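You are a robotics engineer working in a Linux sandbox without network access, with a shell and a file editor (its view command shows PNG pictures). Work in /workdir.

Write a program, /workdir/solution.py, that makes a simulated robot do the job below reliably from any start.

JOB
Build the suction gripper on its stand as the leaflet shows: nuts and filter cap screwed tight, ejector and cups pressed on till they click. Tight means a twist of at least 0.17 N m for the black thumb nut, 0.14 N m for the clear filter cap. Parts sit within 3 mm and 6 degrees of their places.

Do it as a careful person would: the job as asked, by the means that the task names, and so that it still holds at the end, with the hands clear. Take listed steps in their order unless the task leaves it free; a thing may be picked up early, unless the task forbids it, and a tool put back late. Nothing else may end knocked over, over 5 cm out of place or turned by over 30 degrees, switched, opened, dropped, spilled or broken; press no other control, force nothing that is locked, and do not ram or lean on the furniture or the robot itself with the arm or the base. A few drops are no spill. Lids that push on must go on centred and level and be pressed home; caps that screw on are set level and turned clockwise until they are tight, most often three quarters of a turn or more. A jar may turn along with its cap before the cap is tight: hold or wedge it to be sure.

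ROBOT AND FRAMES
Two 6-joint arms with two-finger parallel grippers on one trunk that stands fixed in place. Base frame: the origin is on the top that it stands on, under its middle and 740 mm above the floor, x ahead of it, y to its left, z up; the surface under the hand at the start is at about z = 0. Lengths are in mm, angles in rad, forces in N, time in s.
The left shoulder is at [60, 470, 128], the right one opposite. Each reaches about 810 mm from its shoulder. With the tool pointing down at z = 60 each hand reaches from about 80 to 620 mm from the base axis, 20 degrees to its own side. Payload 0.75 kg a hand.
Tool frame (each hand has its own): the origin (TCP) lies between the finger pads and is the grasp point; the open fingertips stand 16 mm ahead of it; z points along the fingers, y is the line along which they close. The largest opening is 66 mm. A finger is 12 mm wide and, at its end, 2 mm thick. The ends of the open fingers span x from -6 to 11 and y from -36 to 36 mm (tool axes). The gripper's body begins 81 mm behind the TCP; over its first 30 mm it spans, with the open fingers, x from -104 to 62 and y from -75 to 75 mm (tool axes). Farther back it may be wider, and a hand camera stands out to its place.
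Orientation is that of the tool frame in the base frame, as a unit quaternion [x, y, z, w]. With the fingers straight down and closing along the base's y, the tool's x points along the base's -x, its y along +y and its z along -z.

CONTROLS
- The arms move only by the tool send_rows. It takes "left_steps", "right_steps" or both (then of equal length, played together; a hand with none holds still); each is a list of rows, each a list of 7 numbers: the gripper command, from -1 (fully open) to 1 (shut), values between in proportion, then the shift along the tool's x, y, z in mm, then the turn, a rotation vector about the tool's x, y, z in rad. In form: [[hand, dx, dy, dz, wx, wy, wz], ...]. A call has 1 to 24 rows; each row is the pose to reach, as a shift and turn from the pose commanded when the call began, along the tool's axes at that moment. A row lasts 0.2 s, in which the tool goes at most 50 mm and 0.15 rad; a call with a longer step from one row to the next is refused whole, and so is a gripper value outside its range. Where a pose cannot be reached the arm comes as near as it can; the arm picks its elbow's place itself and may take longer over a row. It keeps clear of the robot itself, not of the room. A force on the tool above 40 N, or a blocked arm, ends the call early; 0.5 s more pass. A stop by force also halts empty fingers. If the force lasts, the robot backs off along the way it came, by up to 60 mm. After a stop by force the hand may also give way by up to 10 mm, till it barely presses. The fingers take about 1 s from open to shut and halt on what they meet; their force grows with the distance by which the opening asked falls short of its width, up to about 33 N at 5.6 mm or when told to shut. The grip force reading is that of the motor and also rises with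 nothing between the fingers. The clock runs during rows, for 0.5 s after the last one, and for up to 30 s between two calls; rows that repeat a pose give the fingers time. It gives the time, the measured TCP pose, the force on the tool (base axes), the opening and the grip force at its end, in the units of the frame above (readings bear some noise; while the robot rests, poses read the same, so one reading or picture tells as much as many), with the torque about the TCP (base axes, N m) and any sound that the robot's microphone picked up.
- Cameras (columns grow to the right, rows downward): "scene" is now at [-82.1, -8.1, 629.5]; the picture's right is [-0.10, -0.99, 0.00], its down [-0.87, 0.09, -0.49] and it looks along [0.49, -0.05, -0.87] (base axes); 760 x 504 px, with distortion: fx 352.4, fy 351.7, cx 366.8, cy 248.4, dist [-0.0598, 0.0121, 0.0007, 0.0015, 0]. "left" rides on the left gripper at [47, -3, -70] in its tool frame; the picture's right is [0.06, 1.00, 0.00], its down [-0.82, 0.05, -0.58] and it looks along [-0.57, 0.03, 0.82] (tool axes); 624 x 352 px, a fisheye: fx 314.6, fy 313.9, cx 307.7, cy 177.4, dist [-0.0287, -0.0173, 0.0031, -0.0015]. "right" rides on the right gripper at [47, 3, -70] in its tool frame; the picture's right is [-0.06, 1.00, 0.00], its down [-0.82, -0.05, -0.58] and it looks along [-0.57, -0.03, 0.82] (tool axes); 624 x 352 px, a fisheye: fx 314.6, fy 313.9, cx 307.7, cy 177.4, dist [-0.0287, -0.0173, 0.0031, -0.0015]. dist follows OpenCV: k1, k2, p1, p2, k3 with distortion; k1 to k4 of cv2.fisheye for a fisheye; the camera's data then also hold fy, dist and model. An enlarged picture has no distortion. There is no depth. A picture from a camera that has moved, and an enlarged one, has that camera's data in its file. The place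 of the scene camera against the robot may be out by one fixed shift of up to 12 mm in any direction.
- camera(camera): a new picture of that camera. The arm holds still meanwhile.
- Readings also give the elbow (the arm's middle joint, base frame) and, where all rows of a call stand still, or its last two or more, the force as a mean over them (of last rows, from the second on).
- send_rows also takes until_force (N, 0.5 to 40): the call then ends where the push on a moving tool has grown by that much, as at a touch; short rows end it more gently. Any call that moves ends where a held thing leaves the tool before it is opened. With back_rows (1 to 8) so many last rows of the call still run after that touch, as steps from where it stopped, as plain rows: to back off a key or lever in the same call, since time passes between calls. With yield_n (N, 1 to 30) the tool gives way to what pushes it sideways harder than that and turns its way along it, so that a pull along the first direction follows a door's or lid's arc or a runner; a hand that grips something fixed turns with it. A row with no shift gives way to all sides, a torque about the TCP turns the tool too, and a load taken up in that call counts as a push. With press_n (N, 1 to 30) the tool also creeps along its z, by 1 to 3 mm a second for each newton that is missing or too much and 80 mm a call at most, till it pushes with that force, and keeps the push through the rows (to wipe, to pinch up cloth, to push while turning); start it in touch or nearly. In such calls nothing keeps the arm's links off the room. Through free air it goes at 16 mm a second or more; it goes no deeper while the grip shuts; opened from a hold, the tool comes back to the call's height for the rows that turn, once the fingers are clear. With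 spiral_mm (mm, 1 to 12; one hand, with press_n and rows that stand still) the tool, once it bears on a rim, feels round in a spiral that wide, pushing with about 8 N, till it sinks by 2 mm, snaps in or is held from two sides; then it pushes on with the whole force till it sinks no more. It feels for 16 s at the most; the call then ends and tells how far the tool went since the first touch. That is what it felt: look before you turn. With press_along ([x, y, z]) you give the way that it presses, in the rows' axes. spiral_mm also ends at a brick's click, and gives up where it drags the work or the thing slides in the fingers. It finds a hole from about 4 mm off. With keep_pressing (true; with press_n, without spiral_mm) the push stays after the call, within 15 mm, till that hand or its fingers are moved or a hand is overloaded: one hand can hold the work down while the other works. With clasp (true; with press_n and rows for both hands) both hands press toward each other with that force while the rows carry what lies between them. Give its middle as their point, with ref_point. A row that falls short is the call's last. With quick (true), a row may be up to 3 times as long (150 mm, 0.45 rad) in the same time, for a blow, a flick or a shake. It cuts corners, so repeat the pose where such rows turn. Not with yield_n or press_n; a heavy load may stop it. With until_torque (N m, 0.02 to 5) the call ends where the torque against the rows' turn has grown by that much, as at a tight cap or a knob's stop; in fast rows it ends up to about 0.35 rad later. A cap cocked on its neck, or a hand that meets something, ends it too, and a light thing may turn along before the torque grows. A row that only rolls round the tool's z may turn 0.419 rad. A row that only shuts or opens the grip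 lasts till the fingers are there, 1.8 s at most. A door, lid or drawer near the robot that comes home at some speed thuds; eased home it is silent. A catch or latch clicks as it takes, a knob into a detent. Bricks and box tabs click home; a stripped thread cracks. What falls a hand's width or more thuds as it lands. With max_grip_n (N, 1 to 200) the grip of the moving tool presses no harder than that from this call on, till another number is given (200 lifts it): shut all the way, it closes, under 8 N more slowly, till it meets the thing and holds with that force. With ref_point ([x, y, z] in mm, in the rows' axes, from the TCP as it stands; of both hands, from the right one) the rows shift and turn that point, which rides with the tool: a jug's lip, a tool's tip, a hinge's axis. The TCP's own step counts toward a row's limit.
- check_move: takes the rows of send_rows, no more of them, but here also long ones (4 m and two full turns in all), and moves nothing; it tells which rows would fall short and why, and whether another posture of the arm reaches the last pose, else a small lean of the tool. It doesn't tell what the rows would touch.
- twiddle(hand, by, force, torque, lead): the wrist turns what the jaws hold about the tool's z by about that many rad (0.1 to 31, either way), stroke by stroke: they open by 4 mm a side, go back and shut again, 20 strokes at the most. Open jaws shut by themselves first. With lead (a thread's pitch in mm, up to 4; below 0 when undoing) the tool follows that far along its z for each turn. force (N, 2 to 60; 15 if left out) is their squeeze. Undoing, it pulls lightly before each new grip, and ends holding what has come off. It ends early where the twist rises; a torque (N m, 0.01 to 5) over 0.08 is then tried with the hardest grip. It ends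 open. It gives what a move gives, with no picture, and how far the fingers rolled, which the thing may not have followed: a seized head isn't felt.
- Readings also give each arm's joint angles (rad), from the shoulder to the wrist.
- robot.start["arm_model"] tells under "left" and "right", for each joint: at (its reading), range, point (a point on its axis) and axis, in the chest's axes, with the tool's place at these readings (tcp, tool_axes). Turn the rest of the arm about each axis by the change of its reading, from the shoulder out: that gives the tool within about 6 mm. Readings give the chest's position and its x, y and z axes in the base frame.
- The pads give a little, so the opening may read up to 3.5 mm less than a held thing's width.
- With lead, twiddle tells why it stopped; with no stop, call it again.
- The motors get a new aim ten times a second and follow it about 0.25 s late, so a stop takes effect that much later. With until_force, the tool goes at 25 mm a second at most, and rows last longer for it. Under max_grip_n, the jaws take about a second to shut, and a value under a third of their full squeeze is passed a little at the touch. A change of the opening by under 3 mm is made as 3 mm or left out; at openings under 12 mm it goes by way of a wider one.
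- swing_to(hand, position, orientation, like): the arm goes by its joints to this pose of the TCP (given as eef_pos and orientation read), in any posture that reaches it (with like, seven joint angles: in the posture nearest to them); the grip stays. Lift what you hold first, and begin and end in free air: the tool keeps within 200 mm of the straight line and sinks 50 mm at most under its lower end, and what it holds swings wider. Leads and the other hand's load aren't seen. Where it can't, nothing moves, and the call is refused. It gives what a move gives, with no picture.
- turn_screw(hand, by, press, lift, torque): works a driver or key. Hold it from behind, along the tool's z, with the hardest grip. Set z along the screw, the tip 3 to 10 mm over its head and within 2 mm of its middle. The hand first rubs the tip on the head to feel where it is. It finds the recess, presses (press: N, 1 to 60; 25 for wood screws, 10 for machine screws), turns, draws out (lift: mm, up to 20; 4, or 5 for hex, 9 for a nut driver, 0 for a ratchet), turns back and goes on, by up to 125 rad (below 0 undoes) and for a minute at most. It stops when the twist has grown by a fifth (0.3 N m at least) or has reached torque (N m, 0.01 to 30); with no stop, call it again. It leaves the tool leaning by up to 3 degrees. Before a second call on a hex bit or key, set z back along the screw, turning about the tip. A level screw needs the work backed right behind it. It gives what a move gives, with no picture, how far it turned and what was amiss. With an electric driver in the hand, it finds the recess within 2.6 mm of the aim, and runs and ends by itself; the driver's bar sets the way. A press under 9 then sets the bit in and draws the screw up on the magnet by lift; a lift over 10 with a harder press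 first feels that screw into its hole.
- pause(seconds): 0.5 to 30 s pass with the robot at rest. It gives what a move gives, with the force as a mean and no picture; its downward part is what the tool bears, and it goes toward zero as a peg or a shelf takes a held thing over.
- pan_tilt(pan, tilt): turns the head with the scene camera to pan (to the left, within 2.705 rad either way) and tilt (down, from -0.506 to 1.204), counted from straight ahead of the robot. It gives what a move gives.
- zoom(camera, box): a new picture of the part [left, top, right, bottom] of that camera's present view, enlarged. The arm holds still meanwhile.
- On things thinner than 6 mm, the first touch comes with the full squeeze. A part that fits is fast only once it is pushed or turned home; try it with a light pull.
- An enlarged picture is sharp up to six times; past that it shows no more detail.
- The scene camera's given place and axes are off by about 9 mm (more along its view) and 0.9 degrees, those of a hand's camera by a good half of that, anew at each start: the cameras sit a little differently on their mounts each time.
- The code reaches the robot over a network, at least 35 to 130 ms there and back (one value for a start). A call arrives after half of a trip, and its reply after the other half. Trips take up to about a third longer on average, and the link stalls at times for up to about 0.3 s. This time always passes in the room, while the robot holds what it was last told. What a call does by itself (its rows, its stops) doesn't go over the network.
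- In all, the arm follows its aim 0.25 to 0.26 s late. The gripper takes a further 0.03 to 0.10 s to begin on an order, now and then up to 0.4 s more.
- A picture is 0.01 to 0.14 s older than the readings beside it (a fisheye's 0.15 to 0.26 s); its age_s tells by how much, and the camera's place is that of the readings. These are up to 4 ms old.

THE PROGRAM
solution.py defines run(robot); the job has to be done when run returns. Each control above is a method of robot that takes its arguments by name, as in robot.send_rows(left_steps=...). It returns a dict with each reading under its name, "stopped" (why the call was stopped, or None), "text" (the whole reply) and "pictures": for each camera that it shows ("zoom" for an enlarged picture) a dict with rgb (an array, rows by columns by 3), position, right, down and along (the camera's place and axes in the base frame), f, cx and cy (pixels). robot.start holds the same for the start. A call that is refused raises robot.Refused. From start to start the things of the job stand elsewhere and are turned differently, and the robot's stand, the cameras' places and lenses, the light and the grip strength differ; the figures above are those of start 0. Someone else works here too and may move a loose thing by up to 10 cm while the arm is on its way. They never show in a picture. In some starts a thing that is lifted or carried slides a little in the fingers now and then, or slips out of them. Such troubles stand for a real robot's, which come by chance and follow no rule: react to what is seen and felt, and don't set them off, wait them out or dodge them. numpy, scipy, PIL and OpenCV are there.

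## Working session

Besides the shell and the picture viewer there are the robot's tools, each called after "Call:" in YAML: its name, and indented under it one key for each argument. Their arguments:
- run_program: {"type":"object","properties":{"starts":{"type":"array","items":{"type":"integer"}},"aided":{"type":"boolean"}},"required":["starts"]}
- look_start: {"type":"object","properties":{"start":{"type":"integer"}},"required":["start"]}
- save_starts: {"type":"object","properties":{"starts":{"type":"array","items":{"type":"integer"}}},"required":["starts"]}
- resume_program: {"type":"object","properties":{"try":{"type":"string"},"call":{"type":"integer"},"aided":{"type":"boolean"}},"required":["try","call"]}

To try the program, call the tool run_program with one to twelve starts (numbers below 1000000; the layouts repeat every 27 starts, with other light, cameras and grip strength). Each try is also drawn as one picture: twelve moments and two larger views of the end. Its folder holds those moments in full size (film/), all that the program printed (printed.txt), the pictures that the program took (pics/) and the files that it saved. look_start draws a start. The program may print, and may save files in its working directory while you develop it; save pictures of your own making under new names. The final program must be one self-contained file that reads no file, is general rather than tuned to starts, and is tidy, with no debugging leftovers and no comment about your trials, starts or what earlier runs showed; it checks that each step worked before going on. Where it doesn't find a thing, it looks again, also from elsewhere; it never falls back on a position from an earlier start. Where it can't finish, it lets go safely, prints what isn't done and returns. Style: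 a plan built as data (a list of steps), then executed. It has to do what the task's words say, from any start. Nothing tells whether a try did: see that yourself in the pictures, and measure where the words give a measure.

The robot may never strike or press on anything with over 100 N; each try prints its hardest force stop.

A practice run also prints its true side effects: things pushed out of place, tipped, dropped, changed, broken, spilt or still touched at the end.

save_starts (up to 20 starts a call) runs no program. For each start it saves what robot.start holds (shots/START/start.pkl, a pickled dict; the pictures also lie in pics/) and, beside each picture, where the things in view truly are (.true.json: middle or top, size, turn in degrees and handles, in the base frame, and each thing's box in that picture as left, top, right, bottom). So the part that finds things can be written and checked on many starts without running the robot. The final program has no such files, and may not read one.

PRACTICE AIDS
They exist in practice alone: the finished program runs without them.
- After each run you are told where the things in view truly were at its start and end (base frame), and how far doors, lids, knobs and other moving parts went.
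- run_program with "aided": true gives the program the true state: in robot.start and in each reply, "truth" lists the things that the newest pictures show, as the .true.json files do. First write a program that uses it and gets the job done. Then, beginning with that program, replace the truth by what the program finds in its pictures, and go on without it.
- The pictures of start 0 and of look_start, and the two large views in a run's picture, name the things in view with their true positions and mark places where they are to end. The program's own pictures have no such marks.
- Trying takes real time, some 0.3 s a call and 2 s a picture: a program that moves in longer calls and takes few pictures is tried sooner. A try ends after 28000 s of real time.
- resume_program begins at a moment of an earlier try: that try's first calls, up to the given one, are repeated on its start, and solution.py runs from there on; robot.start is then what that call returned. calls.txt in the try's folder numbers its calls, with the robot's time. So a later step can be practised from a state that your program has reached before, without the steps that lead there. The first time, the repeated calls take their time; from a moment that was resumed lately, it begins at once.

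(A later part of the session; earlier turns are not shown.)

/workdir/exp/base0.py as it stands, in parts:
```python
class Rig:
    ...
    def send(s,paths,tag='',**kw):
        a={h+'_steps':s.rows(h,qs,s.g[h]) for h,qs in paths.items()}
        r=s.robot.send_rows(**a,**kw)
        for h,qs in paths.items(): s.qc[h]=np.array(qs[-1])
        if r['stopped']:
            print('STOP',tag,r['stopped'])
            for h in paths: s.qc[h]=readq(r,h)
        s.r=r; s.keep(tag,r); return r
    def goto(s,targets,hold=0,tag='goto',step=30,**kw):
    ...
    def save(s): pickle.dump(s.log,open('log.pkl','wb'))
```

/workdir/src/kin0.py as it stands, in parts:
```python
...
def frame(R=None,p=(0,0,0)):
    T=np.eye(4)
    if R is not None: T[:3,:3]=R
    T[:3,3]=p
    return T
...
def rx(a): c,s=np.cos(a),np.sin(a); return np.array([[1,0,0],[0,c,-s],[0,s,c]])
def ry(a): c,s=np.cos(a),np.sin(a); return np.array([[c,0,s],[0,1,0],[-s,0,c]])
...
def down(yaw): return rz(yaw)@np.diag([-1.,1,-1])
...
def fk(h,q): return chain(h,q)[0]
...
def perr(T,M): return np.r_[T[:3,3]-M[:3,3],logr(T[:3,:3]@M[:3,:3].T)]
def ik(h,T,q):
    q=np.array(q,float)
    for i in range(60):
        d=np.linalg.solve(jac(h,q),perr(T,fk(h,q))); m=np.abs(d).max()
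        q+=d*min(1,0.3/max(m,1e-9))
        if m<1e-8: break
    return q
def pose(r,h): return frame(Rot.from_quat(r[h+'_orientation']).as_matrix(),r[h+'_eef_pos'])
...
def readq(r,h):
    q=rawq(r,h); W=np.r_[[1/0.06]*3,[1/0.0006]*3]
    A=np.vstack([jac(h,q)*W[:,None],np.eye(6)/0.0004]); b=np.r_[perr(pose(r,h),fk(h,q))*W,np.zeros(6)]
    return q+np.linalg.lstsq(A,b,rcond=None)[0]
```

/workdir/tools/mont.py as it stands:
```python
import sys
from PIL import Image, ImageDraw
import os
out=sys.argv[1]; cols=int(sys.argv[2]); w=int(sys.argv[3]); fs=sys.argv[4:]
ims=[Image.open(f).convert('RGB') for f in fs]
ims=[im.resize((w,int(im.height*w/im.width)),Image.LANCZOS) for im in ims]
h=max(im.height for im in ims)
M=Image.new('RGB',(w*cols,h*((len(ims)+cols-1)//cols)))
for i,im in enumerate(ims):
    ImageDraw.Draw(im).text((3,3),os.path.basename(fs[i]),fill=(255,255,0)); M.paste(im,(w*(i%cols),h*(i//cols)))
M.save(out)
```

View /tmp/a.png

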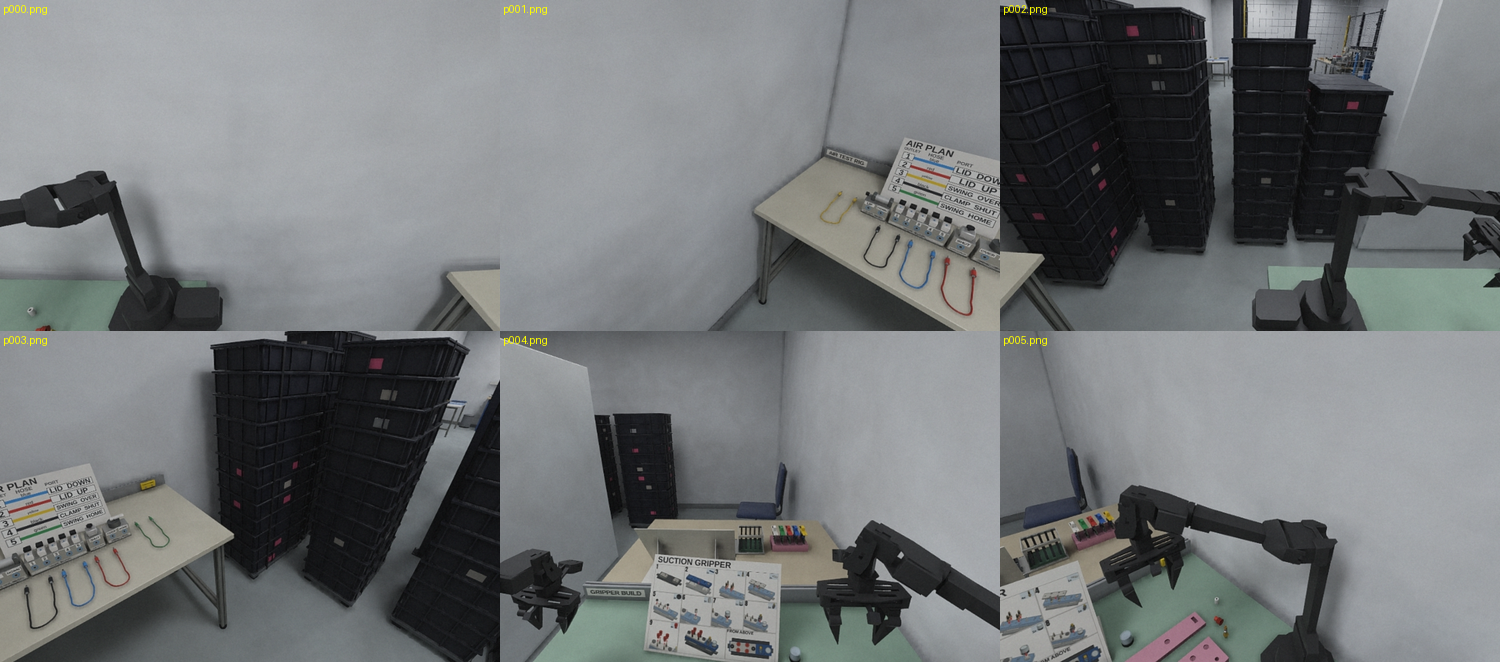

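```bash
cd /workdir
cat > exp/e5.py <<'EOF'
def tilted(yaw,tilt,roll=0): return down(np.radians(yaw))@ry(np.radians(tilt))@rx(np.radians(roll))
BAND=np.array([5.5,12,10,4.5,4,5])/1000
def run(robot):
    R=Rig(robot); rng=np.random.default_rng(1)
    try:
        R.goto({'right':frame(down(0),[380,-440,250]),'left':frame(down(0),[380,470,250])},hold=2)
        R.pic('scene',None,'whole'); R.pic('scene',[110,130,570,400],'all')
        for b in ([120,240,200,320],[190,225,270,290],[135,185,225,240],[255,195,325,260],[325,195,395,260],[395,165,520,215],[410,200,530,265]): R.pic('scene',b,'geo')
        def look(h,target,yaw,tilt,dist,half,tag,n=1):
            Rt=tilted(yaw,tilt); d=np.array([-0.33,0,0.944]); cam=np.array([47,0,-70.])
            p=np.array(target)-Rt@(cam+d*dist); C=fk(h,R.qc[h])
            R.goto({h:frame(C[:3,:3],C[:3,3]*[1,1,0]+[0,0,150])})
            R.goto({h:frame(Rt,[p[0],p[1],150])}); R.goto({h:frame(Rt,p)},hold=3)
            pic=R.pic(h,None,tag); im=pic['rgb']
            v=np.c_[pic['right'],pic['down'],pic['along']].T@(np.array(target)-pic['position'])
            u=pic['cx']+pic['f']*v[0]/v[2]; w=pic['cy']+pic['f']*v[1]/v[2]
            R.pic(h,[u-half,max(w-half,0),u+half,max(w-half,0)+2*half],tag)
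        look('left',[228,283,22],20,20,210,170,'manifold')
        look('left',[200,360,22],20,-15,150,110,'manifold')
        look('left',[222,300,22],20,20,150,110,'manifold')
        look('left',[255,210,22],20,20,150,110,'manifold')
        look('left',[255,210,22],20,-15,150,110,'manifold')
        look('left',[372,337,20],-5,-10,190,140,'keeper')
        for g in (1,0.5,0,-1):
            R.g['left']=g; R.goto({'left':frame(down(0),[300,420,150])},hold=6); R.pic('left',[132,0,492,352],'fingers')
        for k in range(14):
            p=rng.uniform([170,-20,110],[290,200,190]); y=rng.uniform(-110,30); t=rng.uniform(-30,25); ro=rng.uniform(-10,10)
            R.goto({'left':frame(tilted(y,t,ro),p)},hold=2); R.pic('left',[60,0,564,352],'cal')
        R.goto({'left':frame(down(0),[330,470,220])})
        look('right',[378,-38,28],50,-35,150,90,'plunger')
        look('right',[275,-398,28],0,-35,150,90,'plunger')
        look('right',[470,-174,18],30,-35,140,80,'cap')
        look('right',[470,-174,18],30,15,140,80,'cap')
        look('right',[394,-463,11],0,-35,130,70,'filter')
        look('right',[186,-165,8],60,-35,130,70,'nut')
        look('right',[95,-278,9],39,15,150,110,'ejector')
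        look('right',[280,-40,30],0,-20,140,110,'stand')
        R.goto({'right':frame(down(0),[280,-120,170])})
        for g in (1,0.5,0,-1):
            R.g['right']=g; R.goto({'right':frame(down(0),[150,-150,150])},hold=6); R.pic('right',[132,0,492,352],'fingers')
        for k in range(18):
            p=rng.uniform([170,-260,110],[290,20,190]); y=rng.uniform(-30,110); t=rng.uniform(-30,25); ro=rng.uniform(-10,10)
            R.goto({'right':frame(tilted(y,t,ro),p)},hold=2); R.pic('right',[60,0,564,352],'cal')
        R.goto({'right':frame(tilted(0,10),[270,-20,110])},hold=2)
        for scale in (0,0.8,1.2,1.8):
            for k in range(8):
                q=ik('right',frame(tilted(0,10),np.array([270,-20,110])+rng.uniform(-3,3,3)),R.qc['right'])
                A=scale*BAND*[1,1,-1,1,1,1]
                R.send({'right':[q+A*(-1)**i for i in range(8)]+[q+A*0.5,q]},'dith%.1f'%scale)
                R.pic('right',[132,0,492,352],'dith%.1f'%scale)
    finally: R.save()
EOF
cat src/kin0.py exp/base0.py exp/e5.py > solution.py
```

```text
(no output)
```

Call:
run_program:
  starts: [0]
  aided: true

```text
start 0: the program crashed; ended at 92 s after 87 calls; force stops 0; side effects: none; picture: runs/009_start0/film.png
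truly, at the start (base frame, mm): blue manifold middle [228.0, 283.0, 23.0], turned -70.0 degrees; keeper plate middle [372.0, 337.0, 16.0], turned -95.0 degrees; white filter middle [394.0, -463.0, 11.0], turned 176.0 degrees; brass plunger middle [378.0, -38.0, 28.0], turned 132.0 degrees; brass plunger middle [69.0, -18.0, 28.0], turned -166.0 degrees; brass plunger middle [410.0, -103.0, 28.0], turned -139.0 degrees; brass plunger middle [275.0, -398.0, 28.0], turned -137.0 degrees; black thumb nut middle [186.0, -165.0, 8.0], turned 23.0 degrees; black thumb nut middle [204.0, -49.0, 8.0], turned 32.0 degrees; clear filter cap middle [470.0, -174.0, 18.0], turned 10.0 degrees; vacuum ejector middle [95.0, -278.0, 9.0], turned -141.0 degrees; red suction cup middle [201.0, -1.0, 10.0], turned 153.0 degrees; red suction cup middle [331.0, -416.0, 10.0], turned 6.0 degrees; red suction cup middle [213.0, -123.0, 10.0], turned -35.0 degrees; red suction cup middle [159.0, -59.0, 10.0], turned -91.0 degrees; keeper rest middle [372.0, 337.0, 6.0], turned -95.0 degrees
truly, at the end (base frame, mm): blue manifold middle [228.0, 283.0, 23.0], turned -70.0 degrees; keeper plate middle [372.0, 337.0, 16.0], turned -95.0 degrees; white filter middle [394.0, -463.0, 11.0], turned 176.0 degrees; brass plunger middle [378.0, -38.0, 28.0], turned 132.0 degrees; brass plunger middle [69.0, -18.0, 28.0], turned -166.0 degrees; brass plunger middle [410.0, -103.0, 28.0], turned -139.0 degrees; brass plunger middle [275.0, -398.0, 28.0], turned -137.0 degrees; black thumb nut middle [186.0, -165.0, 8.0], turned 23.0 degrees; black thumb nut middle [204.0, -49.0, 8.0], turned 32.0 degrees; clear filter cap middle [470.0, -174.0, 18.0], turned 10.0 degrees; vacuum ejector middle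 [95.0, -278.0, 9.0], turned -141.0 degrees; red suction cup middle [201.0, -1.0, 10.0], turned 153.0 degrees; red suction cup middle [331.0, -416.0, 10.0], turned 6.0 degrees; red suction cup middle [213.0, -123.0, 10.0], turned -35.0 degrees; red suction cup middle [159.0, -59.0, 10.0], turned -91.0 degrees; plunger holder middle [260.0, -260.0, 9.0], turned -90.0 degrees
STOP goto stopped in row 9 (right hand): the arm was blocked (upper arm on something outside); the commanded pose is now the measured one
STOP goto stopped in row 3 (right hand): the arm was blocked (upper arm on something outside); the commanded pose is now the measured one
Traceback (most recent call last):
  File "solution.py", line 116, in run
    look('right',[275,-398,28],0,-35,150,90,'plunger')
    ~~~~^^^^^^^^^^^^^^^^^^^^^^^^^^^^^^^^^^^^^^^^^^^^^^
  File "solution.py", line 102, in look
    R.pic(h,[u-half,max(w-half,0),u+half,max(w-half,0)+2*half],tag)
    ~~~~~^^^^^^^^^^^^^^^^^^^^^^^^^^^^^^^^^^^^^^^^^^^^^^^^^^^^^^^^^^
  File "solution.py", line 78, in pic
    r=s.robot.camera(camera=c) if box is None else s.robot.zoom(camera=c,box=[float(b) for b in box])
                                                   ~~~~~~~~~~~~^^^^^^^^^^^^^^^^^^^^^^^^^^^^^^^^^^^^^^
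Refused: -248.91855816041118 is not a number from 0 to 624
```

```bash
cd /workdir/runs/009_start0; python3 - <<'EOF'
import sys; sys.path.insert(0,'/workdir/src')
from kin0 import *
np.set_printoptions(linewidth=200,suppress=True,precision=1)
L=pickle.load(open('log.pkl','rb'))
print(' '.join(e['file'][1:4]+':'+e['note'] for e in L if e['tag']=='pic' and e['box'] is not None))
for t in ('dith0.0','dith0.8','dith1.2','dith1.8'):
    E=np.array([np.r_[perr(pose(e,'right'),fk('right',e['qc']['right']))[:3],1000*(readq(e,'right')-e['qc']['right'])] for e in L if e['tag']==t])
    print(t,E.mean(0),E.std(0))
EOF
python3 ../../tools/mont.py /tmp/a.png 3 500 p010.png p012.png p014.png p016.png p018.png p020.png p021.png p022.png p024.png
python3 ../../tools/mont.py /tmp/b.png 4 390 p040.png p042.png p044.png p046.png p048.png p050.png p052.png p054.png
```

```text
001:all 002:geo 003:geo 004:geo 005:geo 006:geo 007:geo 008:geo 010:manifold 012:manifold 014:manifold 016:manifold 018:manifold 020:keeper 021:fingers 022:fingers 023:fingers 024:fingers 025:cal 026:cal 027:cal 028:cal 029:cal 030:cal 031:cal 032:cal 033:cal 034:cal 035:cal 036:cal 037:cal 038:cal 040:plunger
dith0.0 nan nan
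dith0.8 nan nan
dith1.2 nan nan
dith1.8 nan nan<stdin>:8: RuntimeWarning: Mean of empty slice.
numpy/_core/_methods.py:144: RuntimeWarning: invalid value encountered in scalar divide
  ret = ret.dtype.type(ret / rcount)
numpy/_core/_methods.py:222: RuntimeWarning: Degrees of freedom <= 0 for slice
  ret = _var(a, axis=axis, dtype=dtype, out=out, ddof=ddof,
numpy/_core/_methods.py:180: RuntimeWarning: invalid value encountered in divide
  arrmean = um.true_divide(arrmean, div, out=arrmean,
numpy/_core/_methods.py:214: RuntimeWarning: invalid value encountered in scalar divide
  ret = ret.dtype.type(ret / rcount)
Traceback (most recent call last):
  File "/workdir/runs/009_start0/../../tools/mont.py", line 5, in <module>
    ims=[Image.open(f).convert('RGB') for f in fs]
         ~~~~~~~~~~^^^
FileNotFoundError: [Errno 2] No such file or directory: 'p042.png'
```

View /tmp/a.png

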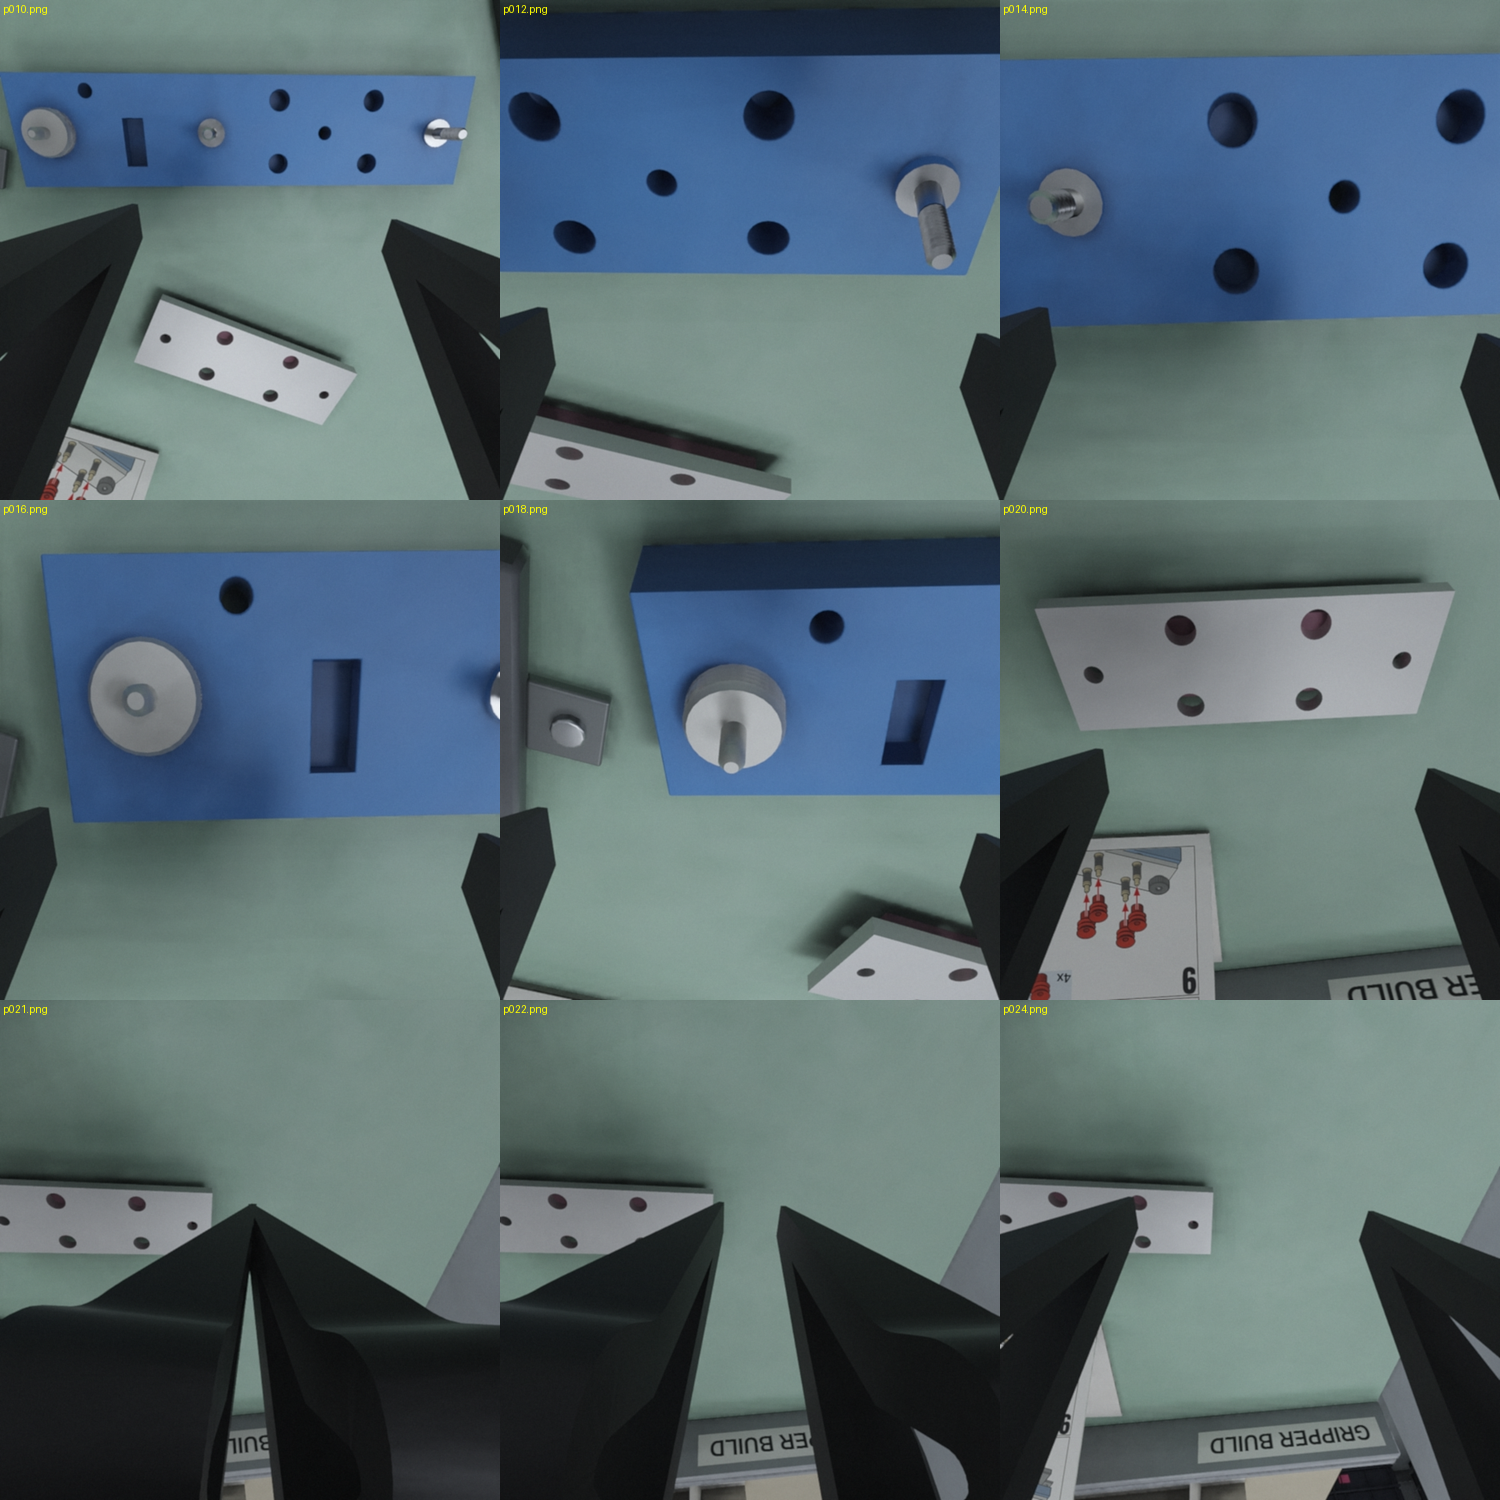

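View /tmp/b.png

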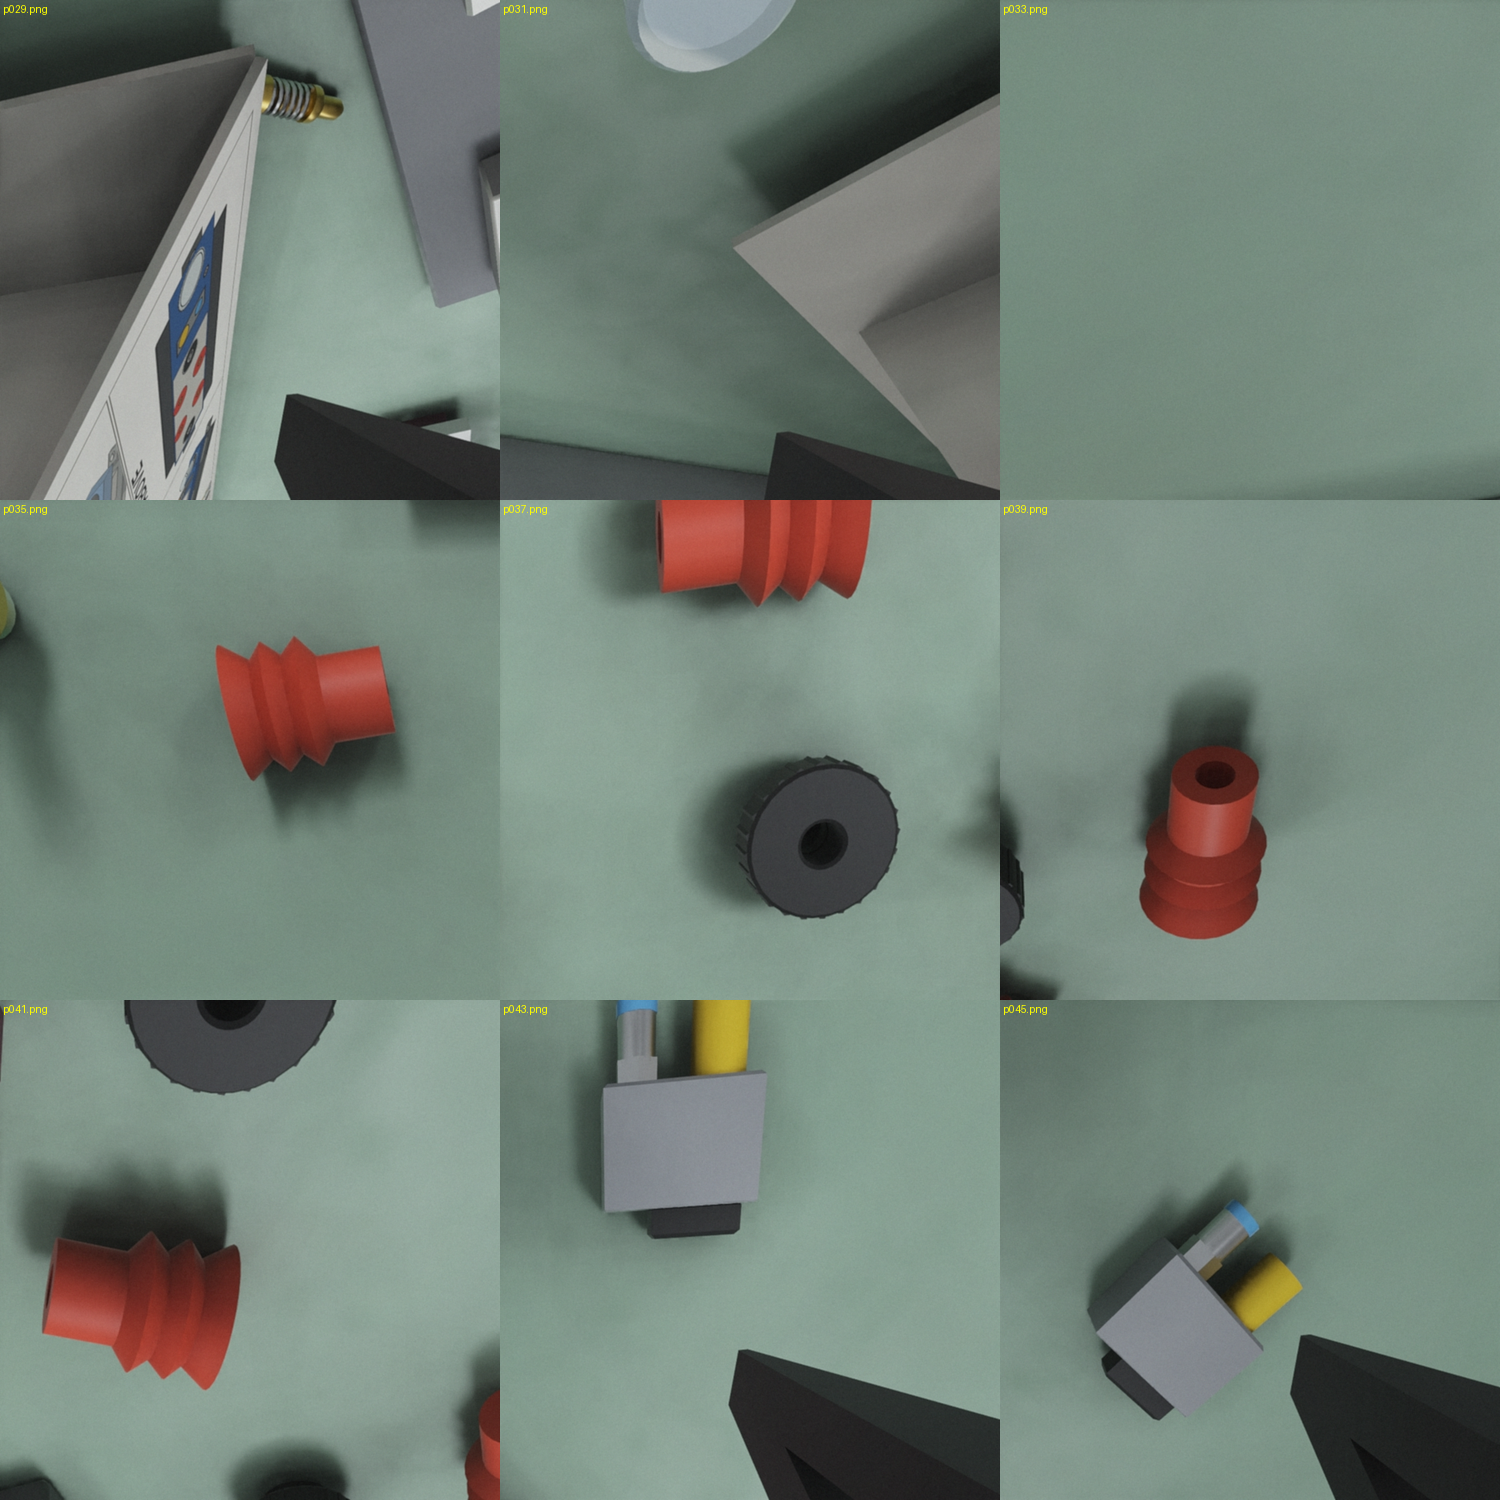

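```bash
cd /workdir; python3 - <<'EOF'
import sys; sys.path.insert(0,'/workdir/src')
from kin0 import *
np.set_printoptions(linewidth=200,suppress=True,precision=2)
for d in ('007','009'):
  L=pickle.load(open(f'runs/{d}_start0/log.pkl','rb'))
  for e in L:
    if e['tag']!='pic' and e['stopped']: print(e['right_elbow'],e['right_joint angles'],[l for l in e['text'].split('\n') if 'leant' in l])
s=open('exp/e5.py').read()
a=s.index("        R.pic('scene',None,'whole')"); b=s.index("        def look")
s=s[:a]+s[b:]
a=s.index("        look('left',[228,283,22]"); b=s.index("        look('right',[378,-38,28]")
s=s[:a]+s[b:]
s=s.replace("        look('right',[275,-398,28],0,-35,150,90,'plunger')\n","        look('right',[410,-103,28],70,-40,150,90,'plunger')\n")
s=s.replace("look('right',[394,-463,11],0,-35,130,70,'filter')","look('right',[394,-463,11],-20,-5,130,70,'filter')")
s=s.replace("look('right',[186,-165,8],60,-35,130,70,'nut')","look('right',[204,-49,8],60,-35,130,70,'nut')")
s=s.replace("look('right',[95,-278,9],39,15,150,110,'ejector')","R.goto({'right':frame(down(0),[200,-200,150])}); look('right',[95,-278,9],-51,20,150,110,'ejector')")
s=s.replace("rng.uniform([170,-260,110],[290,20,190])","rng.uniform([190,-190,110],[290,20,190])")
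s=s.replace("R.pic(h,[u-half,max(w-half,0),u+half,max(w-half,0)+2*half],tag)","R.pic(h,np.clip([u-half,max(w-half,0),u+half,max(w-half,0)+2*half],0,[624,352,624,352]),tag)")
open('exp/e6.py','w').write(s)
EOF
cat src/kin0.py exp/base0.py exp/e6.py > solution.py
```

```text
[-3.1, -523.0, 423.0] [0.696, -0.469, 0.0, 1.833, 0.002, 1.799, 0.689] ['the right upper arm leant on something, up to 17 N']
[39.0, -521.9, 429.0] [1.197, -0.38, 0.0, 2.194, -0.038, 0.805, -0.122] ['the right upper arm leant on something, up to 38 N']
[38.1, -521.9, 428.9] [1.168, -0.38, 0.0, 2.147, 0.033, 1.447, -0.637] ['the right upper arm leant on something, up to 55 N']
[25.0, -522.1, 427.1] [0.972, -0.403, 0.0, 2.382, -0.497, 0.717, 0.895] ['the right upper arm leant on something, up to 37 N']
[25.0, -522.1, 427.1] [0.974, -0.403, 0.0, 2.428, -0.525, 0.728, 0.958] ['the right upper arm leant on something, up to 44 N']
```

Call:
run_program:
  starts: [0]
  aided: true

```text
start 0: the program ran to its end; ended at 196 s after 152 calls; force stops 0; side effects: none; picture: runs/010_start0/film.png
truly, at the start (base frame, mm): blue manifold middle [228.0, 283.0, 23.0], turned -70.0 degrees; keeper plate middle [372.0, 337.0, 16.0], turned -95.0 degrees; white filter middle [394.0, -463.0, 11.0], turned 176.0 degrees; brass plunger middle [378.0, -38.0, 28.0], turned 132.0 degrees; brass plunger middle [69.0, -18.0, 28.0], turned -166.0 degrees; brass plunger middle [410.0, -103.0, 28.0], turned -139.0 degrees; brass plunger middle [275.0, -398.0, 28.0], turned -137.0 degrees; black thumb nut middle [186.0, -165.0, 8.0], turned 23.0 degrees; black thumb nut middle [204.0, -49.0, 8.0], turned 32.0 degrees; clear filter cap middle [470.0, -174.0, 18.0], turned 10.0 degrees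; vacuum ejector middle [95.0, -278.0, 9.0], turned -141.0 degrees; red suction cup middle [201.0, -1.0, 10.0], turned 153.0 degrees; red suction cup middle [331.0, -416.0, 10.0], turned 6.0 degrees; red suction cup middle [213.0, -123.0, 10.0], turned -35.0 degrees; red suction cup middle [159.0, -59.0, 10.0], turned -91.0 degrees; keeper rest middle [372.0, 337.0, 6.0], turned -95.0 degrees
truly, at the end (base frame, mm): blue manifold middle [228.0, 283.0, 23.0], turned -70.0 degrees; keeper plate middle [372.0, 337.0, 16.0], turned -95.0 degrees; white filter middle [394.0, -463.0, 11.0], turned 176.0 degrees; brass plunger middle [378.0, -38.0, 28.0], turned 132.0 degrees; brass plunger middle [69.0, -18.0, 28.0], turned -166.0 degrees; brass plunger middle [410.0, -103.0, 28.0], turned -139.0 degrees; brass plunger middle [275.0, -398.0, 28.0], turned -137.0 degrees; black thumb nut middle [186.0, -165.0, 8.0], turned 23.0 degrees; black thumb nut middle [204.0, -49.0, 8.0], turned 32.0 degrees; clear filter cap middle [470.0, -174.0, 18.0], turned 10.0 degrees; vacuum ejector middle [95.0, -278.0, 9.0], turned -141.0 degrees; red suction cup middle [201.0, -1.0, 10.0], turned 153.0 degrees; red suction cup middle [331.0, -416.0, 10.0], turned 6.0 degrees; red suction cup middle [213.0, -123.0, 10.0], turned -35.0 degrees; red suction cup middle [159.0, -59.0, 10.0], turned -91.0 degrees; plunger holder middle [260.0, -260.0, 9.0], turned -90.0 degrees
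STOP goto stopped in row 6 (right hand): the arm was blocked (upper arm on something outside); the commanded pose is now the measured one
STOP goto stopped in row 3 (right hand): the arm was blocked (upper arm on something outside); the commanded pose is now the measured one
STOP goto stopped in row 2 (right hand): the arm was blocked (upper arm on something outside); the commanded pose is now the measured one
```

```bash
cd /workdir/runs/010_start0; python3 - <<'EOF'
import sys; sys.path.insert(0,'/workdir/src')
from kin0 import *
np.set_printoptions(linewidth=200,suppress=True,precision=1)
L=pickle.load(open('log.pkl','rb'))
print(' '.join(e['file'][1:4]+':'+e['note'] for e in L if e['tag']=='pic' and e['box'] is not None))
for t in ('dith0.0','dith0.8','dith1.2','dith1.8'):
    E=np.array([np.r_[perr(pose(e,'right'),fk('right',e['qc']['right']))[:3],1000*(readq(e,'right')-e['qc']['right'])] for e in L if e['tag']==t])
    print(t,E.mean(0),E.std(0))
EOF
rm /tmp/b.png; python3 ../../tools/mont.py /tmp/b.png 4 390 p001.png p003.png p005.png p007.png p009.png p011.png p013.png p015.png
```

```text
001:plunger 003:plunger 005:cap 007:cap 009:filter 011:nut 013:ejector 015:stand 016:fingers 017:fingers 018:fingers 019:fingers 020:cal 021:cal 022:cal 023:cal 024:cal 025:cal 026:cal 027:cal 028:cal 029:cal 030:cal 031:cal 032:cal 033:cal 034:cal 035:cal 036:cal 037:cal 038:dith0.0 039:dith0.0 040:dith0.0 041:dith0.0 042:dith0.0 043:dith0.0 044:dith0.0 045:dith0.0 046:dith0.8 047:dith0.8 048:dith0.8 049:dith0.8 050:dith0.8 051:dith0.8 052:dith0.8 053:dith0.8 054:dith1.2 055:dith1.2 056:dith1.2 057:dith1.2 058:dith1.2 059:dith1.2 060:dith1.2 061:dith1.2 062:dith1.8 063:dith1.8 064:dith1.8 065:dith1.8 066:dith1.8 067:dith1.8 068:dith1.8 069:dith1.8
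dith0.0 [  0.6   2.   -4.1   6.1  10.2  -5.2 -13.   -6.3  -6.5] [1.5 1.1 2.6 3.  6.5 6.  0.4 2.2 3.2]
dith0.8 [ -1.1   2.4  -5.2   8.7   7.9   2.7 -10.9 -13.5  -4.3] [0.8 0.9 1.9 1.6 4.9 3.1 1.3 2.8 1.8]
dith1.2 [ -0.2   2.   -6.    7.1   9.    3.3 -12.  -14.6  -4.7] [0.9 0.7 2.1 2.  4.4 2.8 1.4 4.2 2.2]
dith1.8 [ -1.2   1.7  -7.2   8.4  11.1   4.  -11.7 -11.9  -3.5] [0.9 0.6 1.5 1.5 2.9 2.4 1.  3.1 1.4]
```

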